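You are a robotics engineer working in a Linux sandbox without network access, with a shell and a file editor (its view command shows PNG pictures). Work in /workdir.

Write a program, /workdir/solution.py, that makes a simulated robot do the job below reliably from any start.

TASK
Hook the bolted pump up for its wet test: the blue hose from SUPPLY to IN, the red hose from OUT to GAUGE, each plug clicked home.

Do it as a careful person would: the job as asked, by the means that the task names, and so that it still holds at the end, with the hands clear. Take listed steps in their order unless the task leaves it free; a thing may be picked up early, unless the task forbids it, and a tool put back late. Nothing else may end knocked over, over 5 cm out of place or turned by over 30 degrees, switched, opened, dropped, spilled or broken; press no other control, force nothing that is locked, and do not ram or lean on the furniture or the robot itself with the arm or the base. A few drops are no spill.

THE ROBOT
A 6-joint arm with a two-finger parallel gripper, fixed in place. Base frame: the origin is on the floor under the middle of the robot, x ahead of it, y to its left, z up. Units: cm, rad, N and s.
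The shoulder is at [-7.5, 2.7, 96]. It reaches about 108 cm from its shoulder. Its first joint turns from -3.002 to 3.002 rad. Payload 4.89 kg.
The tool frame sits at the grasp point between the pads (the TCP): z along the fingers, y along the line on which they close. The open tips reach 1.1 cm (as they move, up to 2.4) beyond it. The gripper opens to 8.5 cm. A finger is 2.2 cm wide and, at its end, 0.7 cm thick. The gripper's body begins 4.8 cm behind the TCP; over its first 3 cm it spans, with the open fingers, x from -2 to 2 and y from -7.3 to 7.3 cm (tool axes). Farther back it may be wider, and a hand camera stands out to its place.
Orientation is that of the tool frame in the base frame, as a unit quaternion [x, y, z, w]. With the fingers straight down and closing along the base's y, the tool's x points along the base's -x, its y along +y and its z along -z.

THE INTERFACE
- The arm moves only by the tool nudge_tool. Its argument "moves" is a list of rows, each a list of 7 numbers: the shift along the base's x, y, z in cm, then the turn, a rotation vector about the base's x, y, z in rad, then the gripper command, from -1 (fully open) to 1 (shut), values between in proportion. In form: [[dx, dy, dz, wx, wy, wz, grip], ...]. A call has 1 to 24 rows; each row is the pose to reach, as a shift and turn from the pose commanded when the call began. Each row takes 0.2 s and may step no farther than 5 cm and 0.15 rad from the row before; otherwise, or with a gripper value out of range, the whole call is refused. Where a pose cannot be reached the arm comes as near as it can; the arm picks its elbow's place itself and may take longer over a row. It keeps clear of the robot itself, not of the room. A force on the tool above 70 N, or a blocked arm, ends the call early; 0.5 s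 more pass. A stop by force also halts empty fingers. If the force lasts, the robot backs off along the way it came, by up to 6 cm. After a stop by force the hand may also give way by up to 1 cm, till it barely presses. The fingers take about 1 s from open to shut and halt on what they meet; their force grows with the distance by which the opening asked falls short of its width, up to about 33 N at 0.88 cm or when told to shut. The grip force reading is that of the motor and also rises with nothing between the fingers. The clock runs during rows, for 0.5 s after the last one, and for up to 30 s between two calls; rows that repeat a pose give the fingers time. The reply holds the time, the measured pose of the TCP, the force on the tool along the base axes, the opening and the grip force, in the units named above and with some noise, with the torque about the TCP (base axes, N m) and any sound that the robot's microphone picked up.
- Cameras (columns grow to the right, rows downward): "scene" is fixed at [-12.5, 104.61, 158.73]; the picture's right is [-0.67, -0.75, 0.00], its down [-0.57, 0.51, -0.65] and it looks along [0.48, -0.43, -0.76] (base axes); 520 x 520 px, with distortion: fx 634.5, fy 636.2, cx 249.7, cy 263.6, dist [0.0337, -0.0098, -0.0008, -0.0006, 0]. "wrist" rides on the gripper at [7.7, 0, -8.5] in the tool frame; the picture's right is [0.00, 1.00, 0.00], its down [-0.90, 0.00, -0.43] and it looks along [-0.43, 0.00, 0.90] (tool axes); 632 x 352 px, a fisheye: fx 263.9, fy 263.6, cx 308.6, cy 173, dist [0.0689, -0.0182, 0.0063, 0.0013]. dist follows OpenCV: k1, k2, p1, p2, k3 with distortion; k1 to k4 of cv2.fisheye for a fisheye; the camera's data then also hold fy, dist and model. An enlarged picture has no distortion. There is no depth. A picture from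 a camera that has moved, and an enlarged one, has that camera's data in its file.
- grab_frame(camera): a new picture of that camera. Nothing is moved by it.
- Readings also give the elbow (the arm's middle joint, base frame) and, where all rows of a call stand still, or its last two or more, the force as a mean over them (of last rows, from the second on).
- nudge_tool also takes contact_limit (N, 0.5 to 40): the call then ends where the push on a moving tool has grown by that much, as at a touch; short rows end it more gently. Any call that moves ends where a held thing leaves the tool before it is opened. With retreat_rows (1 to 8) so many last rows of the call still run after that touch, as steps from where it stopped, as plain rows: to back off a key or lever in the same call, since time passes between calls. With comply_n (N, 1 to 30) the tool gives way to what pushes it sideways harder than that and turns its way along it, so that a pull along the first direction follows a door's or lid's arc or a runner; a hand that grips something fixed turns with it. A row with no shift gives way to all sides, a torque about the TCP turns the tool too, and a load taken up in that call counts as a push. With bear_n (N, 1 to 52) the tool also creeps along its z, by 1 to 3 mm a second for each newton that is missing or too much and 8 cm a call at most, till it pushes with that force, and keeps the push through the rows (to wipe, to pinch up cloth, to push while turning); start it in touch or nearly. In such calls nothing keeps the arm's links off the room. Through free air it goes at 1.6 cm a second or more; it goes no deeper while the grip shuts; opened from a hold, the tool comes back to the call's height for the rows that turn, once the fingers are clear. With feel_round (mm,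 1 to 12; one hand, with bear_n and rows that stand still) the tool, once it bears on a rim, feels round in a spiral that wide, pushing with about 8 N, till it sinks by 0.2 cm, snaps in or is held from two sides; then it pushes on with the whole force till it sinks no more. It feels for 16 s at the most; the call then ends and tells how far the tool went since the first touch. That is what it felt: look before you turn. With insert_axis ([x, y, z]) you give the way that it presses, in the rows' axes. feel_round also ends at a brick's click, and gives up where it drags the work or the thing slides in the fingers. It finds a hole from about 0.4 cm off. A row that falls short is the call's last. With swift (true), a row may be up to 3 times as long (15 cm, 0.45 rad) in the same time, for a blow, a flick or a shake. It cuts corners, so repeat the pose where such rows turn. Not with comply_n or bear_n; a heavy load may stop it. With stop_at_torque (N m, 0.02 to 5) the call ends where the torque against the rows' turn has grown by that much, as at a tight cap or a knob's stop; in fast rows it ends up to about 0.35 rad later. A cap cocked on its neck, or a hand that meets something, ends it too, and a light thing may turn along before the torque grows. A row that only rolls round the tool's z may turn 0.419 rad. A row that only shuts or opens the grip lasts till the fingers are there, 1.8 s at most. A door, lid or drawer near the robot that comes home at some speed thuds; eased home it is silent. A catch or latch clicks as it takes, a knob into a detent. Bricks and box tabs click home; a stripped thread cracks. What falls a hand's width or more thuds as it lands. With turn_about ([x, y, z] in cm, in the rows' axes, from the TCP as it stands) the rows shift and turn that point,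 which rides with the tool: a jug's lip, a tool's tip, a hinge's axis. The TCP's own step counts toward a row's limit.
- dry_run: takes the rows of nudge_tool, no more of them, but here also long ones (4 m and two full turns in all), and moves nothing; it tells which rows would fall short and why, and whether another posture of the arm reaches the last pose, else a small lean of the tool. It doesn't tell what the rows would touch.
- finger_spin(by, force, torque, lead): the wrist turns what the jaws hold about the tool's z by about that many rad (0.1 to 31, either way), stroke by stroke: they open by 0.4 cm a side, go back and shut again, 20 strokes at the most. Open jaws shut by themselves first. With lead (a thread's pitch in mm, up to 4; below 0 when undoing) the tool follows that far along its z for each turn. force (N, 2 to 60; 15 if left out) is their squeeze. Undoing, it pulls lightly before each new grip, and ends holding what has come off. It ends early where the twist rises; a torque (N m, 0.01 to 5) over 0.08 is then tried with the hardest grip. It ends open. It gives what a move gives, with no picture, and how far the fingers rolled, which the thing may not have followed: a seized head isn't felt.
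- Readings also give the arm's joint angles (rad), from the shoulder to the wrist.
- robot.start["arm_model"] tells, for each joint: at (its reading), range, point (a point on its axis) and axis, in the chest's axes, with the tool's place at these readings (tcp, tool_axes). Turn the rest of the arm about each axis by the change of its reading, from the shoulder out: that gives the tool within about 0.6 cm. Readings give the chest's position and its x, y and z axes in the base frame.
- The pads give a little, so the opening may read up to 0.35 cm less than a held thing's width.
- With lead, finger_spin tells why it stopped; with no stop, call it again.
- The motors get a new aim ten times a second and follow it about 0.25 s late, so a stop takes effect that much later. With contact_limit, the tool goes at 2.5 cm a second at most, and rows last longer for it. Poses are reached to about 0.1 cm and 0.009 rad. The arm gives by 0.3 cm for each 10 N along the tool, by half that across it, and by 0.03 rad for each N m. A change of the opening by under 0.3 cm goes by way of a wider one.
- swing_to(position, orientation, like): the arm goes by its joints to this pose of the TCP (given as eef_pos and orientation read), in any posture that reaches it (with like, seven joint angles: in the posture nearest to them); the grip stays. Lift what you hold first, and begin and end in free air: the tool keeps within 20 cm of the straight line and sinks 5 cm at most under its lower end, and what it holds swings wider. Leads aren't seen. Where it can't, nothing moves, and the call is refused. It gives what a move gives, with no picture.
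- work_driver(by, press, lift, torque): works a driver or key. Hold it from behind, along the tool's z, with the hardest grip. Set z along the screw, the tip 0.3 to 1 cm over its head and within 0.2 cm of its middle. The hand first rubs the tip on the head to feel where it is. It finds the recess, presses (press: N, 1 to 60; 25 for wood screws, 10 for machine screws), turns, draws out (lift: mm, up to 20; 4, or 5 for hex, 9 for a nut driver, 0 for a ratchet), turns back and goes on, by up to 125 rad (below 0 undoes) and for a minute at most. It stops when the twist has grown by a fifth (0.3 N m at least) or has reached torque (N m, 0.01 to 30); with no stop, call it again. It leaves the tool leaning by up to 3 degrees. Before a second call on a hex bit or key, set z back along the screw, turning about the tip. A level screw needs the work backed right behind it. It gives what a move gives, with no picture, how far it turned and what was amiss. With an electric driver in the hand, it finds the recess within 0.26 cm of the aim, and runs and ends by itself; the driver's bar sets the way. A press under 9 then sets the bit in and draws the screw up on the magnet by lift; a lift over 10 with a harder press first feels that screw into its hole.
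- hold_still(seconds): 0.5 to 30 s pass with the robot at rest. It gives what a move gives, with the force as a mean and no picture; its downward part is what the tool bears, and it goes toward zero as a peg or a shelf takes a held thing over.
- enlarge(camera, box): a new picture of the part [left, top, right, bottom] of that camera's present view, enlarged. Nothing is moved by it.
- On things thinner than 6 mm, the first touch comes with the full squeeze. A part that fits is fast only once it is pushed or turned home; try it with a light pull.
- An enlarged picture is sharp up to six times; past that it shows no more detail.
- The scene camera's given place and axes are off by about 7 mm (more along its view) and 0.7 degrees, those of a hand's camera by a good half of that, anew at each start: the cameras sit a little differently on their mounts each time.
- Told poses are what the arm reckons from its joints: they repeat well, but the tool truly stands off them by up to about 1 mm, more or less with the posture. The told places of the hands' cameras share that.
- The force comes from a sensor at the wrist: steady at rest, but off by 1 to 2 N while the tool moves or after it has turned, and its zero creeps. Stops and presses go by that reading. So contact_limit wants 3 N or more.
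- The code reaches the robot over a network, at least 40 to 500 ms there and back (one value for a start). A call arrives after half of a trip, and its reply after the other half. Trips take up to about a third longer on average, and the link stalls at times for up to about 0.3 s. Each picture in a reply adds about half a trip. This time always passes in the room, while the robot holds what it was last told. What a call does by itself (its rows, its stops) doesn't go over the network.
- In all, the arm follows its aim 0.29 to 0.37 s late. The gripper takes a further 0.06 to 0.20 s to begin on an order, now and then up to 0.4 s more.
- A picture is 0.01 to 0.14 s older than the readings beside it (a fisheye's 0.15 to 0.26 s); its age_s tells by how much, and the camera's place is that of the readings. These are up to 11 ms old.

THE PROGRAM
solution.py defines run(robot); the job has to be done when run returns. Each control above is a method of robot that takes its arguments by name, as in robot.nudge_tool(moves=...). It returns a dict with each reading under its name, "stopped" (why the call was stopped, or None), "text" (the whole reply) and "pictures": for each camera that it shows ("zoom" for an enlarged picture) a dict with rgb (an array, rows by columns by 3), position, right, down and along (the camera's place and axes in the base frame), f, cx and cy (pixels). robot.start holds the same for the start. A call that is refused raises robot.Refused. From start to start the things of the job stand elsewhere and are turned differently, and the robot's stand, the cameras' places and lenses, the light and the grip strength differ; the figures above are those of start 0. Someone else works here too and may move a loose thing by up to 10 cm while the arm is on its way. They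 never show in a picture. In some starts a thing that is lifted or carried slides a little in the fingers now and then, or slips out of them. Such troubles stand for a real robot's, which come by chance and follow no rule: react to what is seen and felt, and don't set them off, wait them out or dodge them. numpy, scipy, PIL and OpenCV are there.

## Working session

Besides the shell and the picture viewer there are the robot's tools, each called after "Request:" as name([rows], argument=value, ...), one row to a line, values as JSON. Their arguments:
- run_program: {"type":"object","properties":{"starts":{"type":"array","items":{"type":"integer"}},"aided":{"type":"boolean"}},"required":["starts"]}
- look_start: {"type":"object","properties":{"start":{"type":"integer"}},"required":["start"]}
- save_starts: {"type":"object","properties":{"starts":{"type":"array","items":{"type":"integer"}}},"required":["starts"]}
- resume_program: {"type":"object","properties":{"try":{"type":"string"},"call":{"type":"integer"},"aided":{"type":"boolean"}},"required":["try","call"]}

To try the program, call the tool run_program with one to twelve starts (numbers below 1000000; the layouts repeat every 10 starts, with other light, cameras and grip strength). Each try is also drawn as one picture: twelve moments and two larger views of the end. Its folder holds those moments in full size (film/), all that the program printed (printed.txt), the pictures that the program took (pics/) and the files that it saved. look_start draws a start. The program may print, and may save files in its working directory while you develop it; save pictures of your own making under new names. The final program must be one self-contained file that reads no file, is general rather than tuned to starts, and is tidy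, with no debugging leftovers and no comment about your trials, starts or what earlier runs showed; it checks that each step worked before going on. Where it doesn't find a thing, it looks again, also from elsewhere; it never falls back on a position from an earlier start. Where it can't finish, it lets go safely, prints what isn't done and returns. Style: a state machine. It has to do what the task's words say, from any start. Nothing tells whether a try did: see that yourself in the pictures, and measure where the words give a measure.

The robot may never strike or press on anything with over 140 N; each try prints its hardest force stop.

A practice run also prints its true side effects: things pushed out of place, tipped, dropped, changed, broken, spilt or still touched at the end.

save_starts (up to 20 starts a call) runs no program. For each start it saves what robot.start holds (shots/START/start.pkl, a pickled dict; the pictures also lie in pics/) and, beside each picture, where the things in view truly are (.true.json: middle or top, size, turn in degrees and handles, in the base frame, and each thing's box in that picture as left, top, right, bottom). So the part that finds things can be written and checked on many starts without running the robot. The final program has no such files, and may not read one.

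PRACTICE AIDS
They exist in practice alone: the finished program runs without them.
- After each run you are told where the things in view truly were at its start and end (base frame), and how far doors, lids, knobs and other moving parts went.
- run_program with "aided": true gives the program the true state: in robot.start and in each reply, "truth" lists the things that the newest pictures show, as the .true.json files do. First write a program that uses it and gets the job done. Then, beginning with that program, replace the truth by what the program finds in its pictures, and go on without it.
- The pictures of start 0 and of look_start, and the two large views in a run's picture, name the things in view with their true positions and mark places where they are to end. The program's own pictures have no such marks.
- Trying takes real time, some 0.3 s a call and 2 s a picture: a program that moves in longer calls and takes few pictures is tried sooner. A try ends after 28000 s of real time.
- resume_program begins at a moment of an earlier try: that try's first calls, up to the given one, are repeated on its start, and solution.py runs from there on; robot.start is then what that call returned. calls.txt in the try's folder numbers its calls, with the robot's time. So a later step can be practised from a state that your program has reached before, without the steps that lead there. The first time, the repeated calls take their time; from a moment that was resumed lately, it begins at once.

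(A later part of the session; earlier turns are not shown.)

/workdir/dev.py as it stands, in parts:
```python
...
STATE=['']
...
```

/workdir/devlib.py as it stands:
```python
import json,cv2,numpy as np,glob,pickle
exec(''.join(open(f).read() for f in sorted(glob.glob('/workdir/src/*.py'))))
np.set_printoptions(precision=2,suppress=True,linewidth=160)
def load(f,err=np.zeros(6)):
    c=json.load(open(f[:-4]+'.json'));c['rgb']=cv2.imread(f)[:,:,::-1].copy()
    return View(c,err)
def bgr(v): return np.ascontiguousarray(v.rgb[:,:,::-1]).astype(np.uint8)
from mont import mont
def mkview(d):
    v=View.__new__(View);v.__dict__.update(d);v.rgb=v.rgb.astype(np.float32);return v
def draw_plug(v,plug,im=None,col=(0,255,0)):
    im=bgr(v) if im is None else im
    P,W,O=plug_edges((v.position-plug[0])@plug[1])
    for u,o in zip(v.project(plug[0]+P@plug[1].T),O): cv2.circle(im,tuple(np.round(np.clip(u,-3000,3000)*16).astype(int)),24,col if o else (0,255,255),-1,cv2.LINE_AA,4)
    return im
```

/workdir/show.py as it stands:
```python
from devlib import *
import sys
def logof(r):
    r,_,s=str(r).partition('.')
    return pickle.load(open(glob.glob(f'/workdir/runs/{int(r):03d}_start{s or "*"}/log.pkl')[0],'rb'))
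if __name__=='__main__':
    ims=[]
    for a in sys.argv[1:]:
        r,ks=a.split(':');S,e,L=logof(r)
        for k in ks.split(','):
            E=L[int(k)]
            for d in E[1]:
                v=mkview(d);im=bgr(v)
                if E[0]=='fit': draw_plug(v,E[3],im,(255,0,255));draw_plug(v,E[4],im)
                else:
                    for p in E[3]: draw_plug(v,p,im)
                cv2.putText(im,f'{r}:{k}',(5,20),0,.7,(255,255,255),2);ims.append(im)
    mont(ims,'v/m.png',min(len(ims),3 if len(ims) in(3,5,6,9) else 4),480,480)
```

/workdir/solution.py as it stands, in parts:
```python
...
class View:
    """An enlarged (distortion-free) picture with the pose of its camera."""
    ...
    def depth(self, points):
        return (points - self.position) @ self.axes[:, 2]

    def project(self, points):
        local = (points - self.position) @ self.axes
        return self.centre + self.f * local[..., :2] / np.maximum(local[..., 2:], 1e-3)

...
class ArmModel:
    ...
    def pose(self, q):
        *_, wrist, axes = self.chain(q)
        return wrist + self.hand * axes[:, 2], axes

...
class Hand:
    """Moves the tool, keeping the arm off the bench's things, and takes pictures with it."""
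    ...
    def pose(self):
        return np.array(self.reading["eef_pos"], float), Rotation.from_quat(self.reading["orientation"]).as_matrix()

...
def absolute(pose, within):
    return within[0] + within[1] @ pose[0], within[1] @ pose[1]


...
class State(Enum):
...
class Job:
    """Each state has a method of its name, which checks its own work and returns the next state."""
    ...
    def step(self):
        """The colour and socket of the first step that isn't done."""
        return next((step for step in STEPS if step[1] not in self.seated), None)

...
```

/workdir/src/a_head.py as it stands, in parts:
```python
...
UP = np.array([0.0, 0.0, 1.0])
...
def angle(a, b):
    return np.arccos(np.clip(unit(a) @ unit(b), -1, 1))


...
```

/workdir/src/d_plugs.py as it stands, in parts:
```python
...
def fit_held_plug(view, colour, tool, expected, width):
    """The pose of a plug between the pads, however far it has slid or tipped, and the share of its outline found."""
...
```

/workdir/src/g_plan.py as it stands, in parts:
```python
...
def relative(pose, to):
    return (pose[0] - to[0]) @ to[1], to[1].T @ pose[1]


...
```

View /workdir/runs/023_start14/film.png

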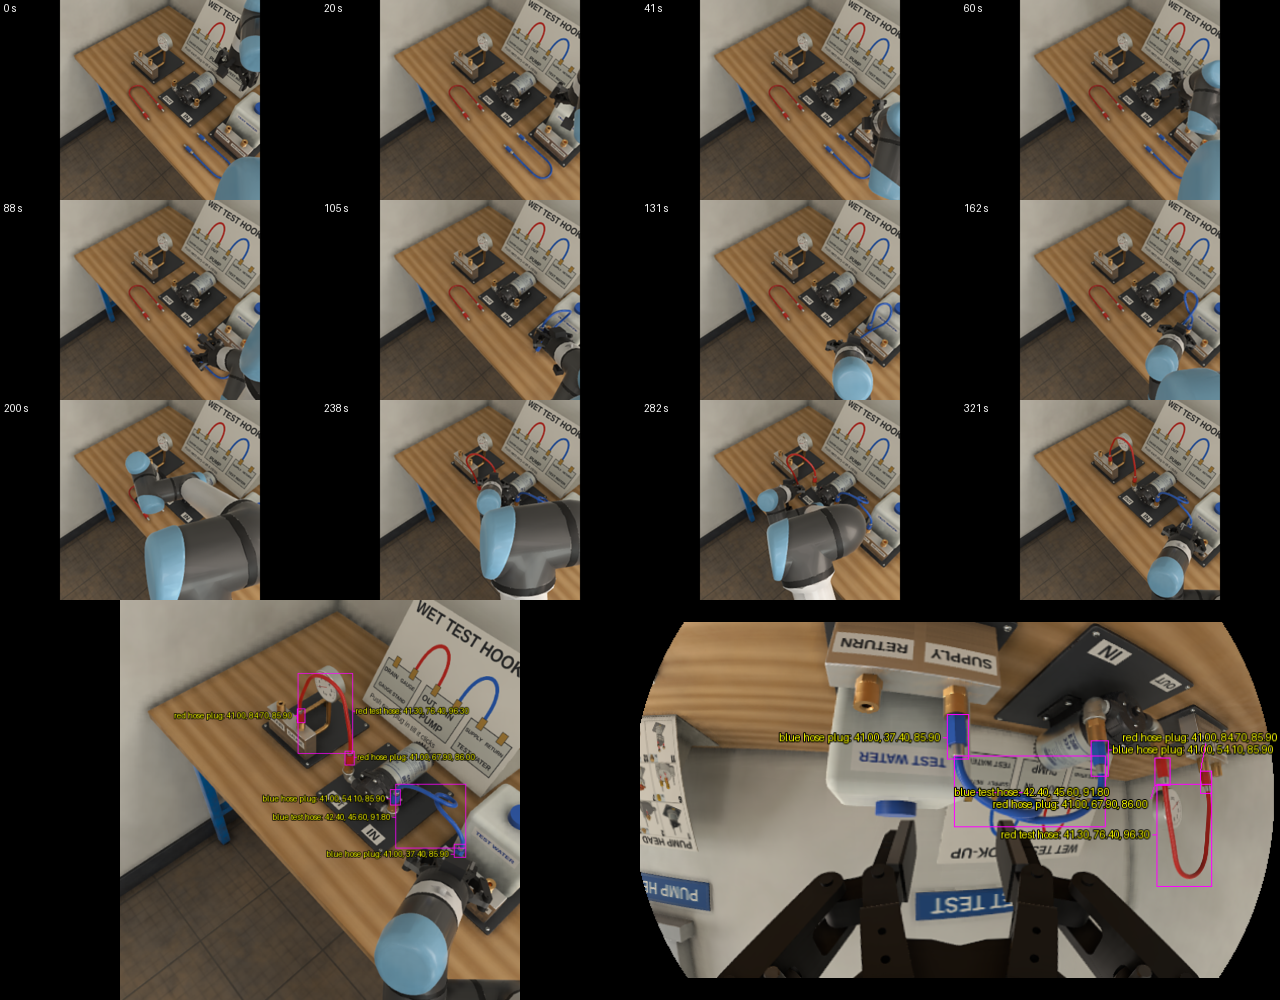

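```bash
cd /workdir && sed -n 4,45p runs/023_start14/dev.txt | cut -c1-170 | grep -v follow; ls runs/023_start14/film runs/023_start14/pics | tr '\n' ' ' | cut -c1-1500; grep -n "" runs/023_start14/calls.txt | sed -n 45,75p | cut -d: -f2 | tr '\n' ';'
```

```text
[ 62.9] find ('blue', 'SUPPLY')
    find#0 2 [26.85 43.43 74.77][-0.02  1.   -0.01] [34.81 43.58 74.86][-0.03  1.    0.02]
[ 71.3] inspect ('blue', 'SUPPLY')
    fit#1 [26.87 43.46 74.79] [-0.02  1.    0.  ] d [0.02 0.03 0.02] shares [1.   0.94]
    plan cost 0.09 lean 50 tool [-0.    0.64 -0.76] az 60 1.0 None cpu 3.7
[ 80.3] grip ('blue', 'SUPPLY')
    fit#2 [26.87 43.46 74.79] [-0.02  1.    0.  ] d [-0.   -0.   -0.01] shares [1.   0.94 0.98]
    held [-0.2  -0.    2.39] [0.77 0.   0.64] w 1.8
[ 95.8] carry ('blue', 'SUPPLY')
[106.9] align ('blue', 'SUPPLY')
    held#3 [-0.25  0.01  2.4 ] lean 51.0 share 0.94 w 1.8
    held#4 [-0.25  0.    2.39] lean 51.1 share 0.96 w 1.8
[111.5] enter ('blue', 'SUPPLY')
[117.5] push ('blue', 'SUPPLY')
[120.0] tug ('blue', 'SUPPLY')
[124.3] release ('blue', 'SUPPLY')
[128.6] find ('blue', 'IN')
    find#5 2 [36.48 37.98 76.91][-0.38  0.17 -0.91]
[134.5] inspect ('blue', 'IN')
    fit#6 [36.58 38.05 76.82] [-0.39  0.16 -0.91] d [ 0.11  0.07 -0.08] shares [1.   0.98]
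    plan cost 0.19 lean 50 tool [ 0.43  0.36 -0.83] az -40 1.0 None cpu 4.9
[145.9] grip ('blue', 'IN')
    fit#7 [36.58 38.03 76.82] [-0.38  0.17 -0.91] d [-0.   -0.01 -0.  ] shares [0.98 0.98 0.96]
    held [0.14 0.   2.01] [ 0.77 -0.    0.64] w 1.8
[159.0] carry ('blue', 'IN')
[165.6] align ('blue', 'IN')
    held#8 [0.2  0.04 2.04] lean 51.4 share 0.98 w 1.8
    held#9 [0.19 0.03 2.04] lean 51.9 share 1.00 w 1.8
[169.7] enter ('blue', 'IN')
[175.7] push ('blue', 'IN')
[178.2] tug ('blue', 'IN')
[182.5] release ('blue', 'IN')
runs/023_start14/film: 00_0s.png 01_20s.png 02_41s.png 03_60s.png 04_88s.png 05_105s.png 06_131s.png 07_162s.png 08_200s.png 09_238s.png 10_282s.png 11_321s.png  runs/023_start14/pics: 000_scene.json 000_scene.png 000_wrist.json 000_wrist.png 002_zoom.json 002_zoom.png 004_zoom.json 004_zoom.png 007_zoom.json 007_zoom.png 009_zoom.json 009_zoom.png 012_zoom.json 012_zoom.png 014_zoom.json 014_zoom.png 017_zoom.json 017_zoom.png 021_zoom.json 021_zoom.png 023_zoom.json 023_zoom.png 026_zoom.json 026_zoom.png 028_zoom.json 028_zoom.png 031_zoom.json 031_zoom.png 033_zoom.json 033_zoom.png 035_zoom.json 035_zoom.png 038_zoom.json 038_zoom.png 041_zoom.json 041_zoom.png 043_zoom.json 043_zoom.png 046_zoom.json 046_zoom.png 048_zoom.json 048_zoom.png 051_zoom.json 051_zoom.png 053_zoom.json 053_zoom.png 056_zoom.json 056_zoom.png 058_zoom.json 058_zoom.png 062_zoom.json 062_zoom.png 073_zoom.json 073_zoom.png 076_zoom.json 076_zoom.png 088_zoom.json 088_zoom.png 090_zoom.json 090_zoom.png 093_zoom.json 093_zoom.png 095_zoom.json 095_zoom.png 098_zoom.json 098_zoom.png 106_zoom.json 106_zoom.png 108_zoom.json 108_zoom.png 119_zoom.json 119_zoom.png 121_zoom.json 121_zoom.png 124_zoom.json 124_zoom.png 126_zoom.json 126_zoom.png 129_zoom.json 129_zoom.png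 138_zoom.json 138_zoom.png 140_zoom.json 140_zoom.png 151_zoom.json 151_zoom.png 153_zoom.json 153_zoom.png 155_zoom.json 155_zoom.png 159_zoom.json 159_zoom.png 161_zoom.json 161_zoom.png 169_zoom.json 169_zoom.png 171_zoom.json 1
45 76.4 s enlarge;46 80.3 s nudge_tool;47 80.4 s enlarge;48 88.2 s nudge_tool;49 89.6 s nudge_tool;50 89.7 s enlarge;51 93.9 s nudge_tool;52 95.8 s nudge_tool;53 97.0 s nudge_tool;54 99.6 s nudge_tool;55 104.9 s nudge_tool;56 106.9 s nudge_tool;57 108.0 s nudge_tool;58 108.2 s enlarge;59 111.5 s nudge_tool;60 111.7 s enlarge;61 117.5 s nudge_tool;62 120.0 s nudge_tool;63 121.6 s nudge_tool;64 123.1 s nudge_tool;65 124.3 s nudge_tool;66 126.9 s nudge_tool;67 128.6 s nudge_tool;68 131.0 s nudge_tool;69 131.2 s enlarge;70 134.5 s nudge_tool;71 134.6 s enlarge;72 139.8 s nudge_tool;73 140.0 s enlarge;74 145.9 s nudge_tool;75 146.0 s enlarge;
```

```bash
cd /workdir && R=runs/023_start14; cat mont.py; python mont.py v/m.png 4 420 420 $R/film/05_105s.png $R/film/06_131s.png $R/film/07_162s.png $R/film/11_321s.png $R/pics/088_zoom.png $R/pics/090_zoom.png runs/023_start4/film/11*.png runs/023_start1/film/11*.png
```

```text
import sys,cv2,numpy as np
def mont(files,out,cols=3,h=480,w=None,label=True):
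    ims=[]
    for f in files:
        im=cv2.imread(f) if isinstance(f,str) else f
        ww=w or h
        s=min(h/im.shape[0],ww/im.shape[1])
        im=cv2.resize(im,None,fx=s,fy=s,interpolation=cv2.INTER_AREA if s<1 else cv2.INTER_CUBIC)[:h,:ww]
        c=np.zeros((h,ww,3),np.uint8); c[:im.shape[0],:im.shape[1]]=im
        if label and isinstance(f,str): cv2.putText(c,f.replace('runs/','').replace('/pics','').replace('.png',''),(3,14),0,0.45,(0,255,255),1)
        ims.append(c)
    while len(ims)%cols: ims.append(np.zeros_like(ims[0]))
    cv2.imwrite(out,np.vstack([np.hstack(ims[i:i+cols]) for i in range(0,len(ims),cols)]))
if __name__=='__main__':
    mont(sys.argv[5:],sys.argv[1],int(sys.argv[2]),int(sys.argv[3]),int(sys.argv[4]))
```

View /workdir/v/m.png

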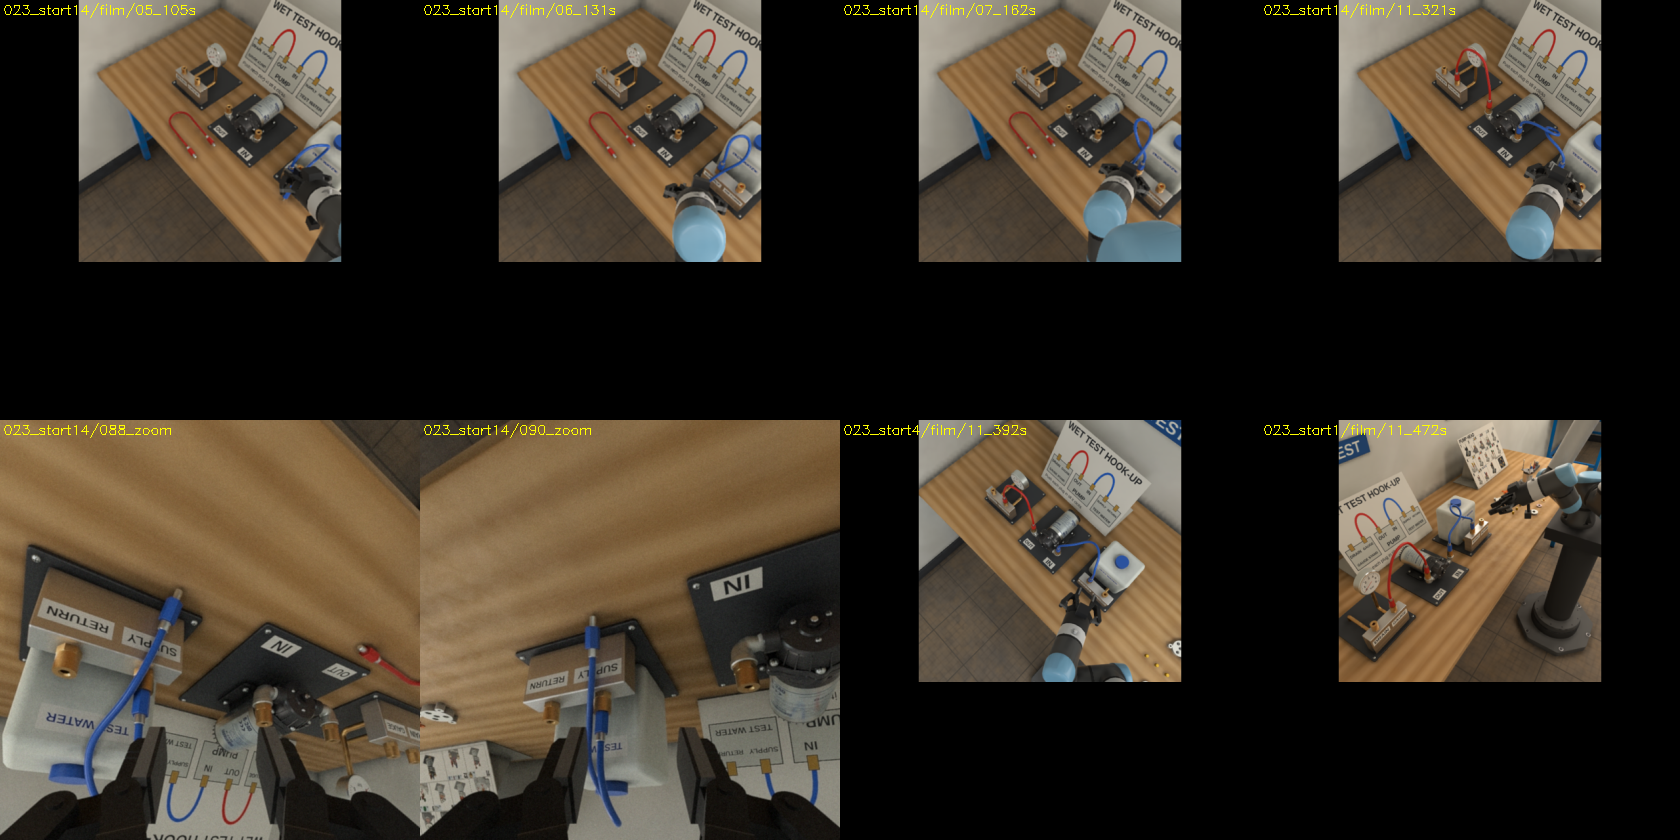

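```bash
cd /workdir && cat > film.py <<'EOF'
# ---- development: film the carry from the scene camera
_f3=Hand.follow
FR=[]
def snap(self):
    sc=View(self.robot.start['pictures']['scene']);c=sc.project(JOB.hand.bench.sockets[FILM]+[-6,3,2]);r=sc.f*22/sc.depth(JOB.socket)
    H,W=sc.rgb.shape[:2];c=np.clip(c,r,[W-r,H-r])
    FR.append(cv2.resize(np.asarray(self.robot.enlarge(camera='scene',box=[int(x) for x in (*(c-r),*(c+r))])['pictures']['zoom']['rgb'],np.uint8)[:,:,::-1],(330,330),interpolation=cv2.INTER_AREA))
    F=FR+[FR[0]*0]*(-len(FR)%5)
    cv2.imwrite('carry.png',np.vstack([np.hstack(F[i:i+5]) for i in range(0,len(F),5)]))
def follow(self,poses,rest=1,**o):
    if STATE[0] in('carry',) and JOB.step[1] in FILMED:
        poses=list(poses)
        for i in range(0,len(poses),4):
            s=_f3(self,poses[i:i+4],0,**o);snap(self)
            print('   ',len(FR)-1,(absolute(JOB.held,self.pose)[0]-JOB.socket).round(0),'axis',absolute(JOB.held,self.pose)[1][:,2],'y',self.pose[1][:,1],self.joints)
            if s: return s
        return None
    return _f3(self,poses,rest,**o)
Hand.follow=follow
_rel=Job.release
def release(self):
    r=_rel(self);snap(self.hand)
    return State.DONE if FILMED[-1] in self.seated else r
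Job.release=release
FILM='SUPPLY';FILMED=('SUPPLY','IN')
EOF
cat src/*.py dev.py film.py > solution.py
```

```text
(no output)
```

Request:
run_program(starts=[11,3], aided=true)

```text
start 11: the program ran to its end; ended at 215 s after 129 calls; force stops 0; side effects: none; picture: runs/024_start11/film.png
truly, at the start (base frame, cm): blue test hose middle [34.0, 33.1, 74.5]; blue hose plug middle [27.3, 40.8, 74.8], turned 48.0 degrees; blue hose plug middle [33.8, 45.5, 74.8], turned 50.0 degrees; red test hose middle [22.1, 74.0, 74.5]; red hose plug middle [22.8, 62.5, 74.8], turned 34.0 degrees; red hose plug middle [30.1, 65.7, 74.8], turned 34.0 degrees; piston middle [37.0, 2.4, 74.8], turned -90.0 degrees; piston middle [37.0, -2.3, 74.8], turned -90.0 degrees
truly, at the end (base frame, cm): blue test hose middle [42.3, 44.9, 93.5]; blue hose plug middle [41.0, 37.4, 85.9], turned 58.0 degrees; blue hose plug middle [41.0, 54.1, 86.0], turned -130.0 degrees; red test hose middle [22.1, 74.0, 74.5]; red hose plug middle [22.8, 62.5, 74.8], turned 34.0 degrees; red hose plug middle [30.1, 65.7, 74.8], turned 34.0 degrees; hook-up chart middle [74.7, 57.4, 87.3], turned -92.0 degrees
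the nose did not enter the bore; trying again
red plug in OUT: NOT DONE
red plug in GAUGE: NOT DONE

start 3: the program ran to its end; ended at 227 s after 124 calls; force stops 0; side effects: none; picture: runs/024_start3/film.png
truly, at the start (base frame, cm): blue test hose middle [31.6, 48.8, 74.5]; blue hose plug middle [23.0, 56.7, 74.8], turned 37.0 degrees; blue hose plug middle [30.1, 60.3, 74.8], turned 38.0 degrees; red test hose middle [29.5, 80.7, 74.5]; red hose plug middle [22.3, 71.6, 74.8], turned -8.0 degrees; red hose plug middle [29.9, 69.1, 74.8], turned -8.0 degrees
truly, at the end (base frame, cm): blue test hose middle [41.4, 50.8, 96.3]; blue hose plug middle [41.0, 42.3, 85.9], turned 59.0 degrees; blue hose plug middle [41.0, 59.1, 86.0], turned -17.0 degrees; red test hose middle [29.5, 80.7, 74.5]; red hose plug middle [22.3, 71.6, 74.8], turned -8.0 degrees; red hose plug middle [29.9, 69.1, 74.8], turned -8.0 degrees; hook-up chart middle [75.8, 73.4, 87.3], turned -93.0 degrees
red plug in OUT: NOT DONE
red plug in GAUGE: NOT DONE
```

```bash
cd /workdir && grep -E "axis|plan|travel" runs/024_start11/dev.txt; echo; grep -E "axis|plan|travel" runs/024_start3/dev.txt
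```

```text
    plan cost 0.29 lean 50 tool [-0.38  0.54 -0.75] az 60 1.0 None cpu 3.3
    0 [-14.   3.  -7.] axis [-0.58  0.81  0.02] y [0.81 0.58 0.01] [0.36 0.34 2.42 2.54 0.87 1.23]
    1 [-14.   3.  -2.] axis [-0.58  0.81  0.02] y [0.81 0.58 0.01] [0.36 0.17 2.39 2.34 0.87 1.23]
    2 [-14.   3.   4.] axis [-0.58  0.81  0.02] y [0.81 0.58 0.01] [0.36 0.02 2.33 2.15 0.87 1.23]
    3 [-14.   3.   5.] axis [-0.58  0.81  0.02] y [0.81 0.58 0.01] [ 0.36 -0.01  2.31  2.1   0.87  1.23]
    4 [-12.   2.   5.] axis [-0.76  0.61 -0.22] y [0.55 0.79 0.27] [ 0.42 -0.05  2.32  2.23  1.03  0.95]
    5 [-10.   2.   6.] axis [-0.78  0.37 -0.5 ] y [0.16 0.89 0.42] [ 0.45 -0.1   2.38  2.44  1.15  0.64]
    6 [-8.  1.  6.] axis [-0.63  0.17 -0.75] y [-0.26  0.87  0.42] [ 0.45 -0.12  2.48  2.73  1.21  0.29]
    7 [-6.  0.  7.] axis [-0.36  0.04 -0.93] y [-0.63  0.73  0.27] [ 0.4  -0.1   2.6   3.06  1.17 -0.11]
    8 [-5. -0.  7.] axis [ 0. -0. -1.] y [-0.87  0.5   0.  ] [ 0.28  0.02  2.71  3.44  1.01 -0.56]
    9 [-0. -0.  4.] axis [-0. -0. -1.] y [-0.86  0.5   0.  ] [ 0.23  0.23  2.63  3.54  0.98 -0.6 ]
    plan cost 0.25 lean 55 tool [ 0.1   0.4  -0.91] az -40 1.0 None cpu 4.0
    11 [ -8. -17.  -5.] axis [-0.74  0.13 -0.66] y [-0.17  0.91  0.38] [0.46 0.25 2.52 3.06 1.25 0.35]
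    12 [ -8. -17.  -0.] axis [-0.41  0.07 -0.91] y [-0.3   0.93  0.21] [0.67 0.22 2.61 3.45 1.6  0.41]
    13 [ -9. -17.   5.] axis [-0.  0. -1.] y [-0.35  0.94  0.  ] [0.93 0.37 2.62 3.86 2.03 0.36]
    14 [ -6. -12.   5.] axis [ 0. -0. -1.] y [-0.05  1.    0.  ] [1.07 0.41 2.35 3.41 2.34 0.75]
    15 [-4. -7.  5.] axis [-0.  0. -1.] y [0.24 0.97 0.  ] [1.11 0.48 2.06 2.82 2.5  1.22]
    16 [-1. -2.  4.] axis [ 0.  0. -1.] y [0.52 0.86 0.01] [1.12 0.59 1.7  2.16 2.52 1.73]
    17 [-0. -0.  4.] axis [-0. -0. -1.] y [ 0.64  0.77 -0.  ] [1.11 0.68 1.47 1.82 2.49 1.97]

    plan cost 0.08 lean 50 tool [-0.29  0.58 -0.76] az 60 1.0 None cpu 4.2
    0 [-18.  14.  -7.] axis [-0.45  0.89  0.  ] y [0.89 0.46 0.01] [0.75 0.55 2.22 3.   0.9  1.93]
    1 [-18.  14.  -2.] axis [-0.45  0.89  0.  ] y [0.89 0.46 0.01] [0.75 0.4  2.21 2.85 0.9  1.93]
    2 [-18.  14.   4.] axis [-0.46  0.89  0.  ] y [0.89 0.46 0.01] [0.75 0.27 2.18 2.68 0.9  1.93]
    3 [-18.  14.   5.] axis [-0.46  0.89  0.  ] y [0.89 0.46 0.01] [0.75 0.24 2.17 2.64 0.9  1.93]
    4 [-17.  11.   5.] axis [-0.67  0.71 -0.21] y [0.66 0.7  0.28] [0.77 0.16 2.19 2.61 1.08 1.52]
    5 [-15.   8.   6.] axis [-0.73  0.49 -0.47] y [0.29 0.85 0.44] [0.78 0.09 2.26 2.7  1.24 1.13]
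    6 [-14.   6.   6.] axis [-0.64  0.27 -0.72] y [-0.14  0.88  0.46] [0.78 0.04 2.37 2.89 1.35 0.73]
    7 [-12.   3.   7.] axis [-0.41  0.09 -0.91] y [-0.54  0.77  0.32] [0.73 0.02 2.51 3.17 1.36 0.29]
    8 [-11.   1.   7.] axis [-0.08  0.01 -1.  ] y [-0.82  0.56  0.07] [ 0.61  0.07  2.65  3.5   1.26 -0.2 ]
    9 [-11.  -0.   7.] axis [-0. -0. -1.] y [-0.87  0.5  -0.  ] [ 0.56  0.08  2.69  3.58  1.2  -0.33]
    10 [-5. -0.  6.] axis [ 0.  0. -1.] y [-0.87  0.49 -0.  ] [ 0.46  0.2   2.62  3.59  1.13 -0.41]
    11 [-0.  0.  4.] axis [-0. -0. -1.] y [-0.87  0.5  -0.  ] [ 0.39  0.31  2.52  3.58  1.08 -0.47]
    plan cost 0.90 lean 45 tool [ 0.63  0.46 -0.62] az -10 -1.0 None cpu 3.9
    13 [ -4. -11.  -5.] axis [ 0.29 -0.15 -0.94] y [-0.74  0.58 -0.33] [ 0.84  0.74  2.37  4.    1.74 -0.3 ]
    14 [ -5. -11.   1.] axis [ 0.13 -0.06 -0.99] y [-0.78  0.61 -0.14] [ 0.78  0.47  2.42  3.73  1.57 -0.2 ]
    15 [ -6. -11.   5.] axis [ 0. -0. -1.] y [-0.79  0.61 -0.01] [ 0.72  0.28  2.43  3.49  1.44 -0.14]
    16 [-3. -7.  5.] axis [ 0. -0. -1.] y [-0.46  0.89 -0.01] [0.95 0.41 2.19 3.33 1.9  0.34]
    17 [-1. -2.  4.] axis [ 0.   -0.01 -1.  ] y [-0.05  1.   -0.01] [1.07 0.54 1.88 2.89 2.23 0.85]
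    18 [-0. -0.  4.] axis [-0.   -0.01 -1.  ] y [ 0.17  0.99 -0.01] [1.1  0.61 1.69 2.58 2.32 1.15]
```

View /workdir/runs/024_start11/carry.png

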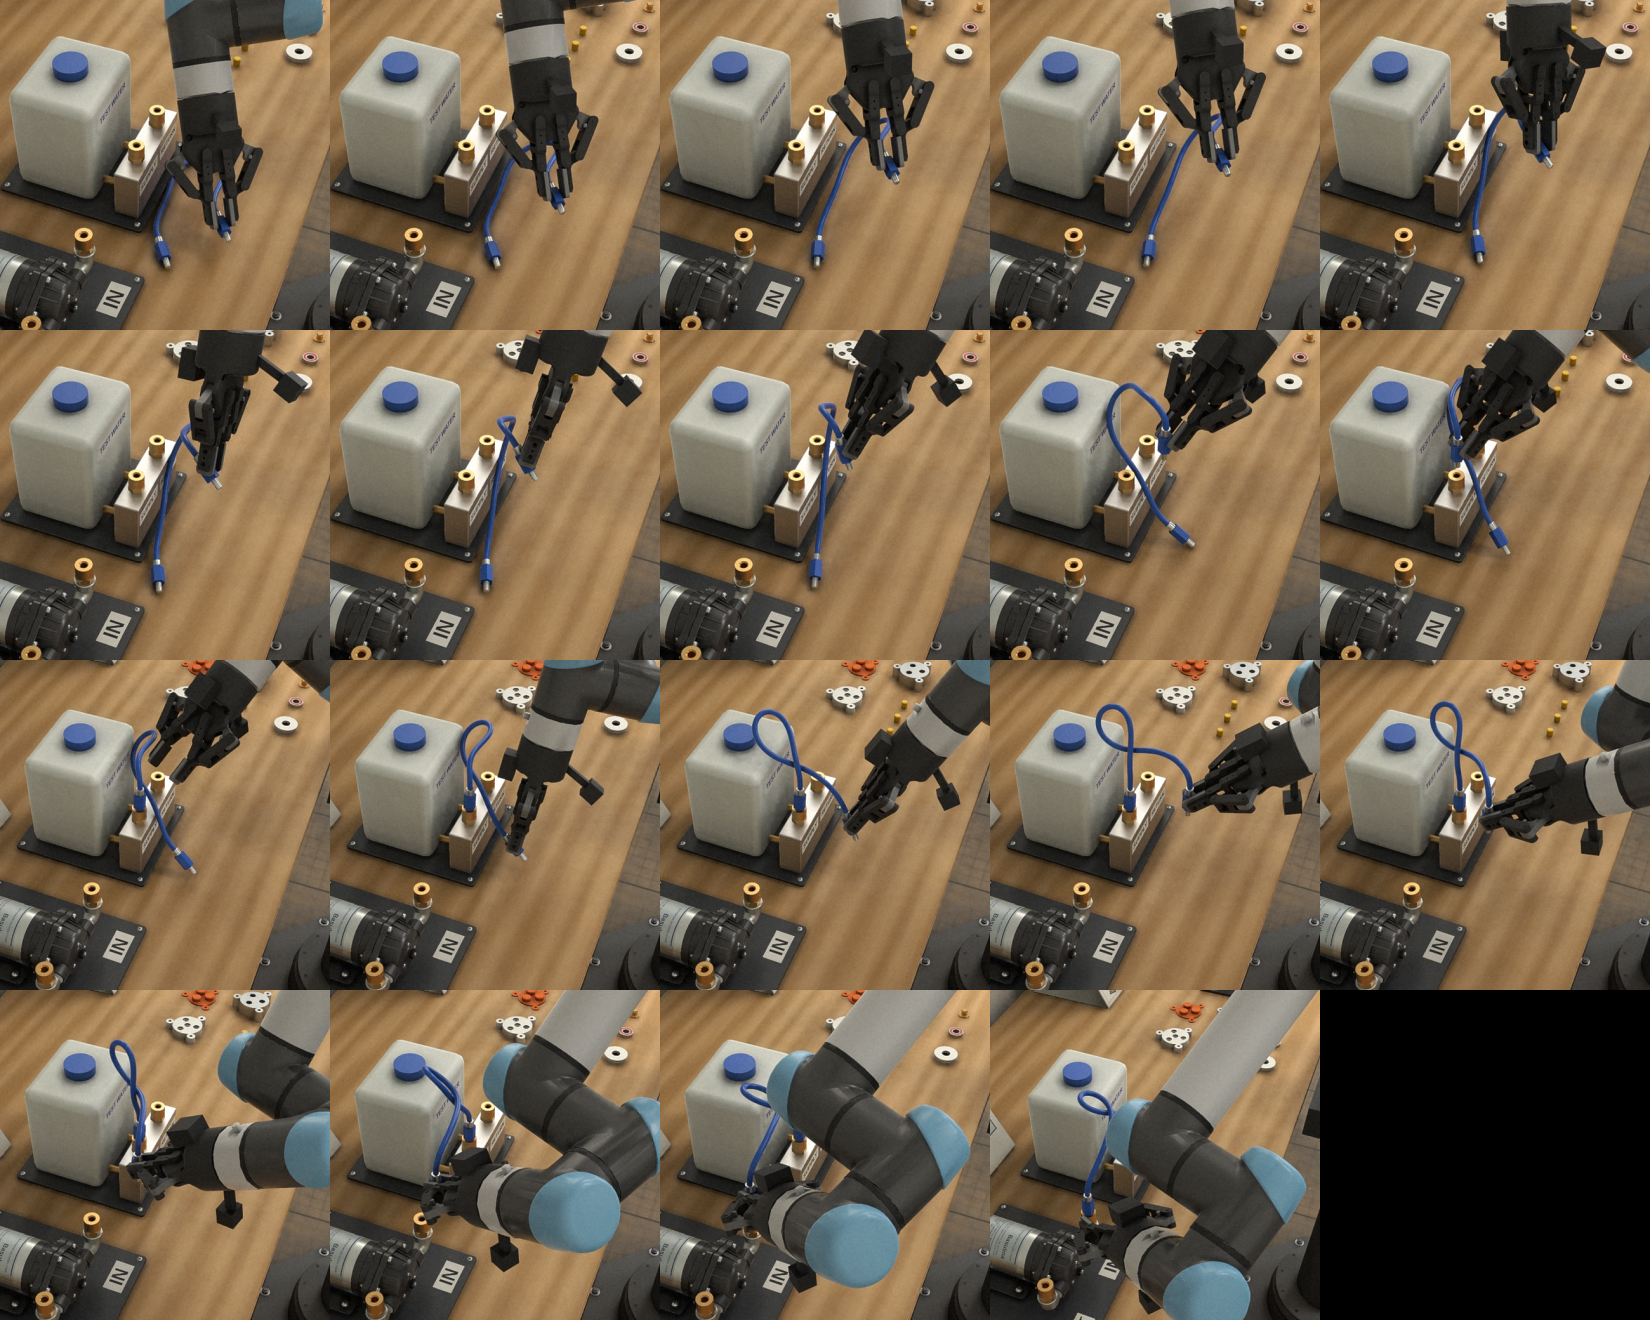

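```bash
cd /workdir && for f in runs/023_start*/dev.txt runs/024*/dev.txt; do grep -B5 -A5 "did not enter" $f | grep -E "held|follow|enter \(" | sed 's/stopped in row/row/; s/the force on the tool changed.*tool got/TOUCH/' | sed "s|^|${f:5:11}|"; done; grep -B12 "show clearly" runs/023_start2/dev.txt | cut -c1-150; python show.py 23.1:8,9,10,16,21,25 23.1:31
```

```text
023_start1/    held#10 [0.18 0.02 2.  ] lean 51.8 share 0.84 w 1.55
023_start1/    held#11 [-0.02 -0.01  2.22] lean 52.6 share 1.00 w 1.55
023_start1/    held#12 [-0.09 -0.02  2.29] lean 54.9 share 1.00 w 1.55
023_start1/[169.9] enter ('blue', 'IN')
023_start1/    follow row 13: TOUCH None F [ 0.3 -0.6  1.4] w 1.55 h 1.35
023_start1/    held#13 [-0.02  0.03  2.18] lean 51.3 share 0.89 w 1.55
023_start1/    held#14 [-0.06 -0.04  2.15] lean 53.1 share 0.98 w 1.55
023_start1/    held#15 [-0.07  0.04  2.25] lean 52.9 share 0.96 w 1.55
023_start1/    held#16 [-0.17  0.    2.46] lean 60.9 share 0.98 w 1.55
023_start1/    held#30 [-0.19 -0.07  2.08] lean 56.0 share 0.93 w 1.81
023_start1/    held#31 [-0.23 -0.08  2.14] lean 55.7 share 0.91 w 1.81
023_start1/[370.1] enter ('red', 'OUT')
023_start1/    follow row 12: TOUCH None F [0.6 0.2 1.1] w 1.81 h 1.43
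023_start1/    held#32 [-0.19 -0.08  2.13] lean 56.0 share 0.91 w 1.81
023_start1/    held#33 [-0.26 -0.11  2.12] lean 55.9 share 0.93 w 1.81
023_start1/[380.4] enter ('red', 'OUT')
023_start1/    follow None None F [ 0.5 -0.2  4.3] w 1.81 h 0.71
023_start4/    held#6 [-0.19  0.03  2.35] lean 51.0 share 0.91 w 1.79
023_start4/    held#7 [-0.2  -0.    2.38] lean 50.8 share 0.93 w 1.79
023_start4/[143.5] enter ('blue', 'SUPPLY')
023_start4/    follow row 7: TOUCH None F [-1.7  0.7  4.1] w 1.79 h 2.07
023_start4/    held#8 [-0.28  0.03  2.32] lean 48.8 share 0.94 w 1.79
023_start4/    held#9 [-0.26  0.01  2.31] lean 49.9 share 0.94 w 1.79
023_start4/[152.6] enter ('blue', 'SUPPLY')
023_start4/    follow row 8: TOUCH None F [-2.3  1.   3. ] w 1.79 h 2.06
023_start4/    follow row 2: it sank and bears again, or is held from two sides; the commanded pose is now the measured one None F [-2.32  1.69  7.19] w 1.79 h 1.31
023_start4/    held#10 [-0.35  0.05  2.27] lean 50.4 share 0.96 w 1.79
023_start4/    held#11 [-0.32  0.02  2.27] lean 50.6 share 0.98 w 1.79
023_start4/[175.1] enter ('blue', 'SUPPLY')
023_start4/    follow None None F [-1.8 -1.3  5.2] w 1.79 h 0.62
023_start9/    held#8 [-0.07 -0.02  2.31] lean 46.7 share 0.94 w 1.8
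023_start9/    held#9 [-0.03 -0.01  2.24] lean 46.1 share 0.96 w 1.8
023_start9/[174.5] enter ('blue', 'IN')
023_start9/    follow row 16: TOUCH None F [ 0.7 -0.8  0.7] w 1.8 h 1.17
023_start9/    held#10 [-0.06 -0.03  2.3 ] lean 46.9 share 0.96 w 1.8
023_start9/    held#11 [-0.02 -0.02  2.2 ] lean 46.0 share 0.96 w 1.8
023_start9/[185.2] enter ('blue', 'IN')
023_start9/    follow row 15: TOUCH None F [ 2.9 -0.6  0. ] w 1.8 h 1.25
024_start11    held#8 [ 0.04 -0.01  2.07] lean 55.2 share 1.00 w 1.55
024_start11    held#9 [ 0.08 -0.01  2.06] lean 55.4 share 1.00 w 1.55
024_start11[170.0] enter ('blue', 'IN')
024_start11    follow row 12: TOUCH None F [ 1.1 -1.2 -0.9] w 1.55 h 1.14
024_start11    held#10 [ 0.01 -0.02  2.07] lean 55.7 share 1.00 w 1.55
024_start11    held#11 [-0.17  0.07  2.29] lean 51.7 share 0.80 w 1.55
024_start11    held#12 [-0.48  0.03  2.97] lean 62.8 share 0.91 w 1.55
024_start11    held#13 [-0.11 -0.04  2.36] lean 59.7 share 1.00 w 1.55
[128.7] find ('blue', 'IN')
    find#5 2 [40.37 46.73 76.67][ 0.31 -0.16 -0.94]
[135.0] inspect ('blue', 'IN')
    fit#6 [40.36 46.72 76.63] [ 0.26 -0.14 -0.95] d [-0.02 -0.02 -0.03] shares [0.93 0.98]
    plan cost 0.19 lean 50 tool [ 0.55  0.57 -0.61] az 10 -1.0 None cpu 4.2
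[149.3] grip ('blue', 'IN')
    fit#7 [40.36 46.72 76.62] [ 0.26 -0.14 -0.95] d [ 0.01  0.   -0.02] shares [0.93 0.98 0.96]
    held [0.11 0.   1.99] [ 0.76 -0.    0.65] w 1.76
[160.4] carry ('blue', 'IN')
[166.6] align ('blue', 'IN')
    held#8 [ 0.15 -0.09  2.04] lean 50.5 share 0.94 w 1.76
    held#9 [1.19 0.01 1.01] lean 55.7 share 0.35 w 1.76
ALIGN: the plug doesn't show clearly between the fingers
```

View /workdir/v/m.png

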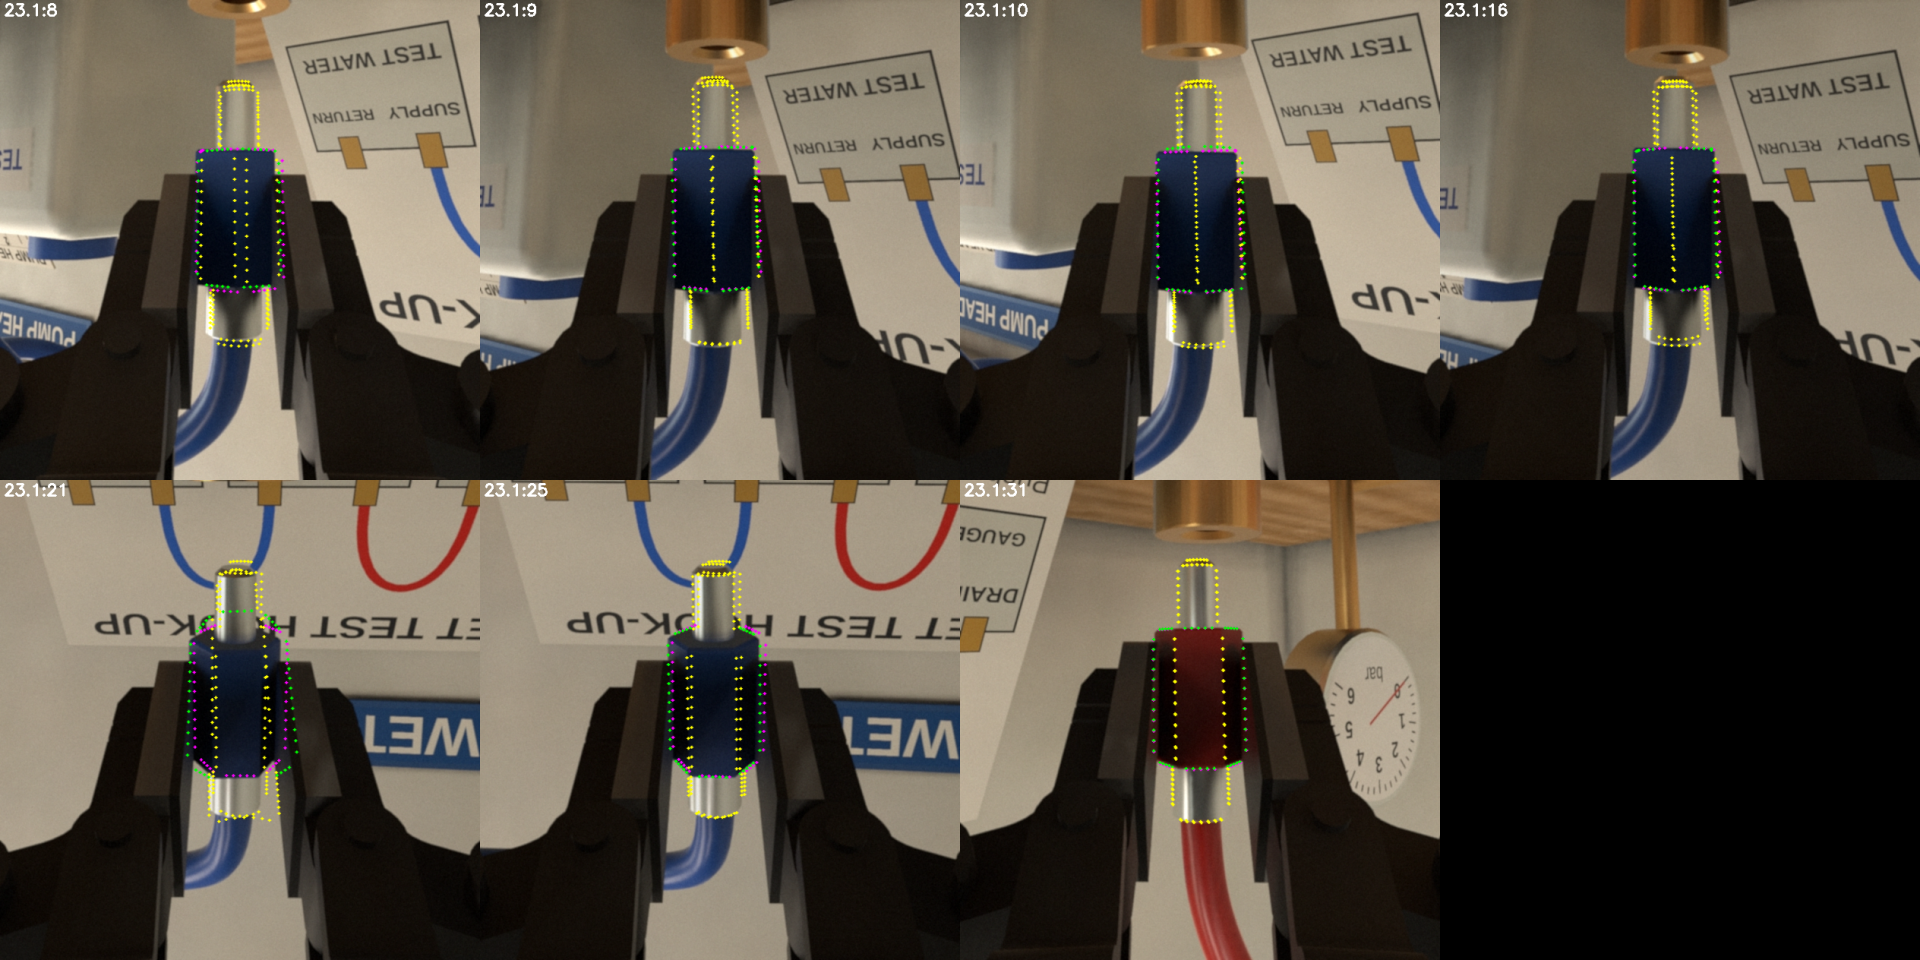

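```bash
cd /workdir && nproc && cat > t14.py <<'EOF'
from devlib import *
import sys
from multiprocessing import Pool
def groups(pats):
    G=[]
    for pat in pats:
      for f in sorted(glob.glob(f'runs/{pat}/log.pkl')):
        S,e,L=pickle.load(open(f,'rb'));prev=-5
        for i,E in enumerate(L):
            if E[0]=='fit' and len(E)==7:
                if i!=prev+1: G.append([])
                G[-1].append((f[5:-8].replace('_start','.'),i,E));prev=i
    return G
def d(h,h0):
    ax=h0[1][:,2];side=np.cross([0,1,0],ax);o=h[0]-h0[0]
    return [o@ax,-o@side,np.degrees(angle(h[1][:,2],UP)-angle(ax,UP)),-(o+2.7*(h[1][:,2]-ax))@side]
def job(g):
    E=g[0][2];h0=relative(E[3],E[5]);out=[];h=h0
    for n,i,E in g:
        if OLD: p=E[4];s=0
        else: p,s=fit_held_plug(mkview(E[1][0]),E[2],E[5],absolute(h,E[5]),E[6])
        h=relative(p,E[5]);out.append(d(h,h0)+[s])
    return np.array(out)
if __name__=='__main__':
    OLD=sys.argv[1]=='old'
    G=groups(sys.argv[2:] or ['023*','024*'])
    R=Pool().map(job,G)
    for g,r in zip(G,R):
        E=g[0][2]
        print(f'{g[0][0]}:{g[0][1]}',E[2][0],E[6],'|'.join('%5.2f %5.2f %4.1f %5.2f'%tuple(x[:4]) for x in r[:4]),'%.2f'%r[:,4].min())
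    A=np.vstack([r[:3] for r in R]);print('median',np.median(A,0),'mad',1.48*np.median(abs(A-np.median(A,0)),0),'p90',np.percentile(abs(A-np.median(A,0)),90,axis=0))
    D=np.vstack([np.diff(r,axis=0) for r in R]);print('repeat p50',np.median(abs(D),0),'p90',np.percentile(abs(D),90,axis=0))
EOF
python t14.py old
```

```text
2
023.0:6 b 1.81  0.09 -0.02  1.4 -0.08| 0.05 -0.04  1.2 -0.10 0.00
023.0:11 b 1.81 -0.02  0.03  0.7  0.00|-0.03  0.01  0.6 -0.02 0.00
023.0:21 r 1.81 -0.01  0.04  0.6  0.01| 0.01  0.02  0.4  0.00 0.00
023.0:29 r 1.55  0.17  0.14  0.2  0.13| 0.15  0.12  0.1  0.12 0.00
023.1:3 b 1.81 -0.02 -0.01  1.0 -0.06| 0.01 -0.03  0.8 -0.07 0.00
023.1:8 b 1.55 -0.00  0.38 -2.4  0.49| 0.03  0.28  2.6  0.16| 0.03  0.06 -3.3  0.21|-0.00  0.35 -2.5  0.47 0.00
023.1:21 b 1.81  0.50 -1.13 -50.0  0.93 0.00
023.1:25 b 1.81 -0.08  0.11 -0.9  0.15|-0.07  0.10 -0.6  0.13 0.00
023.1:30 r 1.81 -0.03 -0.06  1.0 -0.10|-0.03  0.02  0.7 -0.02| 0.01 -0.02  1.0 -0.06|-0.07  0.01  0.9 -0.03 0.00
023.1:37 r 1.78 -0.00  0.12  1.9  0.03|-0.01  0.11  1.6  0.03 0.00
023.14:3 b 1.8 -0.03  0.04  1.1 -0.01|-0.04  0.03  1.1 -0.03 0.00
023.14:8 b 1.8  0.06 -0.01  1.4 -0.08| 0.06 -0.00  1.9 -0.09 0.00
023.14:13 r 1.8  0.10  0.06  0.3  0.04| 0.10  0.11  0.7  0.07 0.00
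023.14:18 r 1.8  0.01  0.02  1.8 -0.07| 0.04 -0.00  1.2 -0.06 0.00
023.2:3 b 1.81  0.09  0.10  0.8  0.06| 0.08  0.10  0.3  0.09 0.00
023.2:8 b 1.76  0.06  0.01  0.7 -0.02| 0.19 -1.45  5.9 -1.72 0.00
023.2:13 b 1.76 -0.01  0.02  0.8 -0.01| 0.02  0.04  0.7  0.01 0.00
023.2:21 r 1.81 -0.03  0.08  1.5  0.01| 0.00  0.09  1.5  0.02 0.00
023.2:26 r 1.76  0.07  0.07  1.4  0.01| 0.07  0.11  1.6  0.03 0.00
023.4:6 b 1.79 -0.04  0.08  1.2  0.02|-0.02  0.11  1.0  0.06|-0.13  0.12 -1.0  0.16|-0.11  0.09  0.1  0.09 0.00
023.4:15 b 1.71 -0.00  0.12  0.9  0.08| 0.02  0.03  0.6  0.01 0.00
023.4:20 r 1.79  0.08  0.02  0.9 -0.02| 0.05  0.02  1.1 -0.03 0.00
023.4:25 r 1.79  0.06  0.08  0.6  0.05| 0.08  0.08  0.9  0.04 0.00
023.5:3 b 1.85  0.12  0.13  2.2  0.03| 0.11  0.06  2.4 -0.05 0.00
023.5:8 b 1.81  0.01  0.11  1.7  0.03| 0.02  0.13  2.3  0.02 0.00
023.5:18 r 1.81 -0.00  0.03  4.1 -0.16|-0.00  0.04  3.6 -0.13 0.00
023.5:23 r 1.76  0.02  0.04  1.2 -0.02| 0.01 -0.00  1.3 -0.07 0.00
023.6:3 b 1.79  0.00  0.11  1.3  0.05|-0.03  0.10  1.3  0.04 0.00
023.6:8 b 1.79  0.08  0.12  1.2  0.06| 0.09  0.12  1.0  0.07 0.00
023.6:16 r 1.79 -0.01  0.15  0.4  0.13|-0.00  0.12  0.3  0.11 0.00
023.6:21 r 1.6  0.05  0.25  0.6  0.22| 0.07  0.24  0.8  0.21 0.00
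023.7:3 b 1.82 -0.04 -0.08  0.7 -0.11|-0.05 -0.07  1.1 -0.12 0.00
023.7:8 b 1.82  0.01 -0.00  0.8 -0.04| 0.03  0.09  1.3  0.03 0.00
023.7:16 r 1.82  0.08 -0.09  1.1 -0.14| 0.04 -0.09  1.0 -0.13 0.00
023.7:21 r 1.75  0.01 -0.07  0.2 -0.07| 0.02 -0.12  0.4 -0.13 0.00
023.8:3 b 1.79  0.03  0.02  1.1 -0.03| 0.02  0.01  1.9 -0.08 0.00
023.8:8 b 1.79  0.03  0.05  0.7  0.02| 0.01  0.05  0.4  0.03 0.00
023.8:16 r 1.79  0.09  0.12  0.9  0.07| 0.09  0.10  0.8  0.06 0.00
023.8:21 r 1.71  0.08  0.11  0.7  0.08| 0.05  0.11  0.4  0.09 0.00
023.9:3 b 1.8  0.04  0.08  1.3  0.02| 0.03  0.09  1.3  0.02 0.00
023.9:8 b 1.8  0.10  0.31  1.8  0.22| 0.08  0.23  1.2  0.17| 0.09  0.29  1.9  0.20| 0.06  0.20  1.0  0.15 0.00
023.9:18 r 1.8  0.05  0.10  1.1  0.05| 0.02  0.09  0.6  0.06 0.00
023.9:23 r 1.76  0.08  0.17  2.9  0.04| 0.05  0.14  1.5  0.07 0.00
024.11:3 b 1.81  0.10  0.07  0.3  0.06| 0.09  0.05  0.3  0.04 0.00
024.11:8 b 1.55 -0.02  0.21  0.2  0.20| 0.00  0.18  0.4  0.16|-0.04  0.23  0.7  0.20|-0.07  0.51 -3.3  0.67 0.00
024.3:3 b 1.79  0.10 -0.03  0.9 -0.07| 0.08 -0.07  1.3 -0.13 0.00
024.3:8 b 1.76  0.07  0.16  1.6  0.08| 0.09  0.22  1.6  0.14 0.00
median [0.03 0.08 1.01 0.03 0.  ] mad [0.06 0.07 0.61 0.08 0.  ] p90 [0.08 0.17 1.6  0.17 0.  ]
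repeat p50 [0.02 0.03 0.32 0.03 0.  ] p90 [0.05 0.23 3.44 0.17 0.  ]
```

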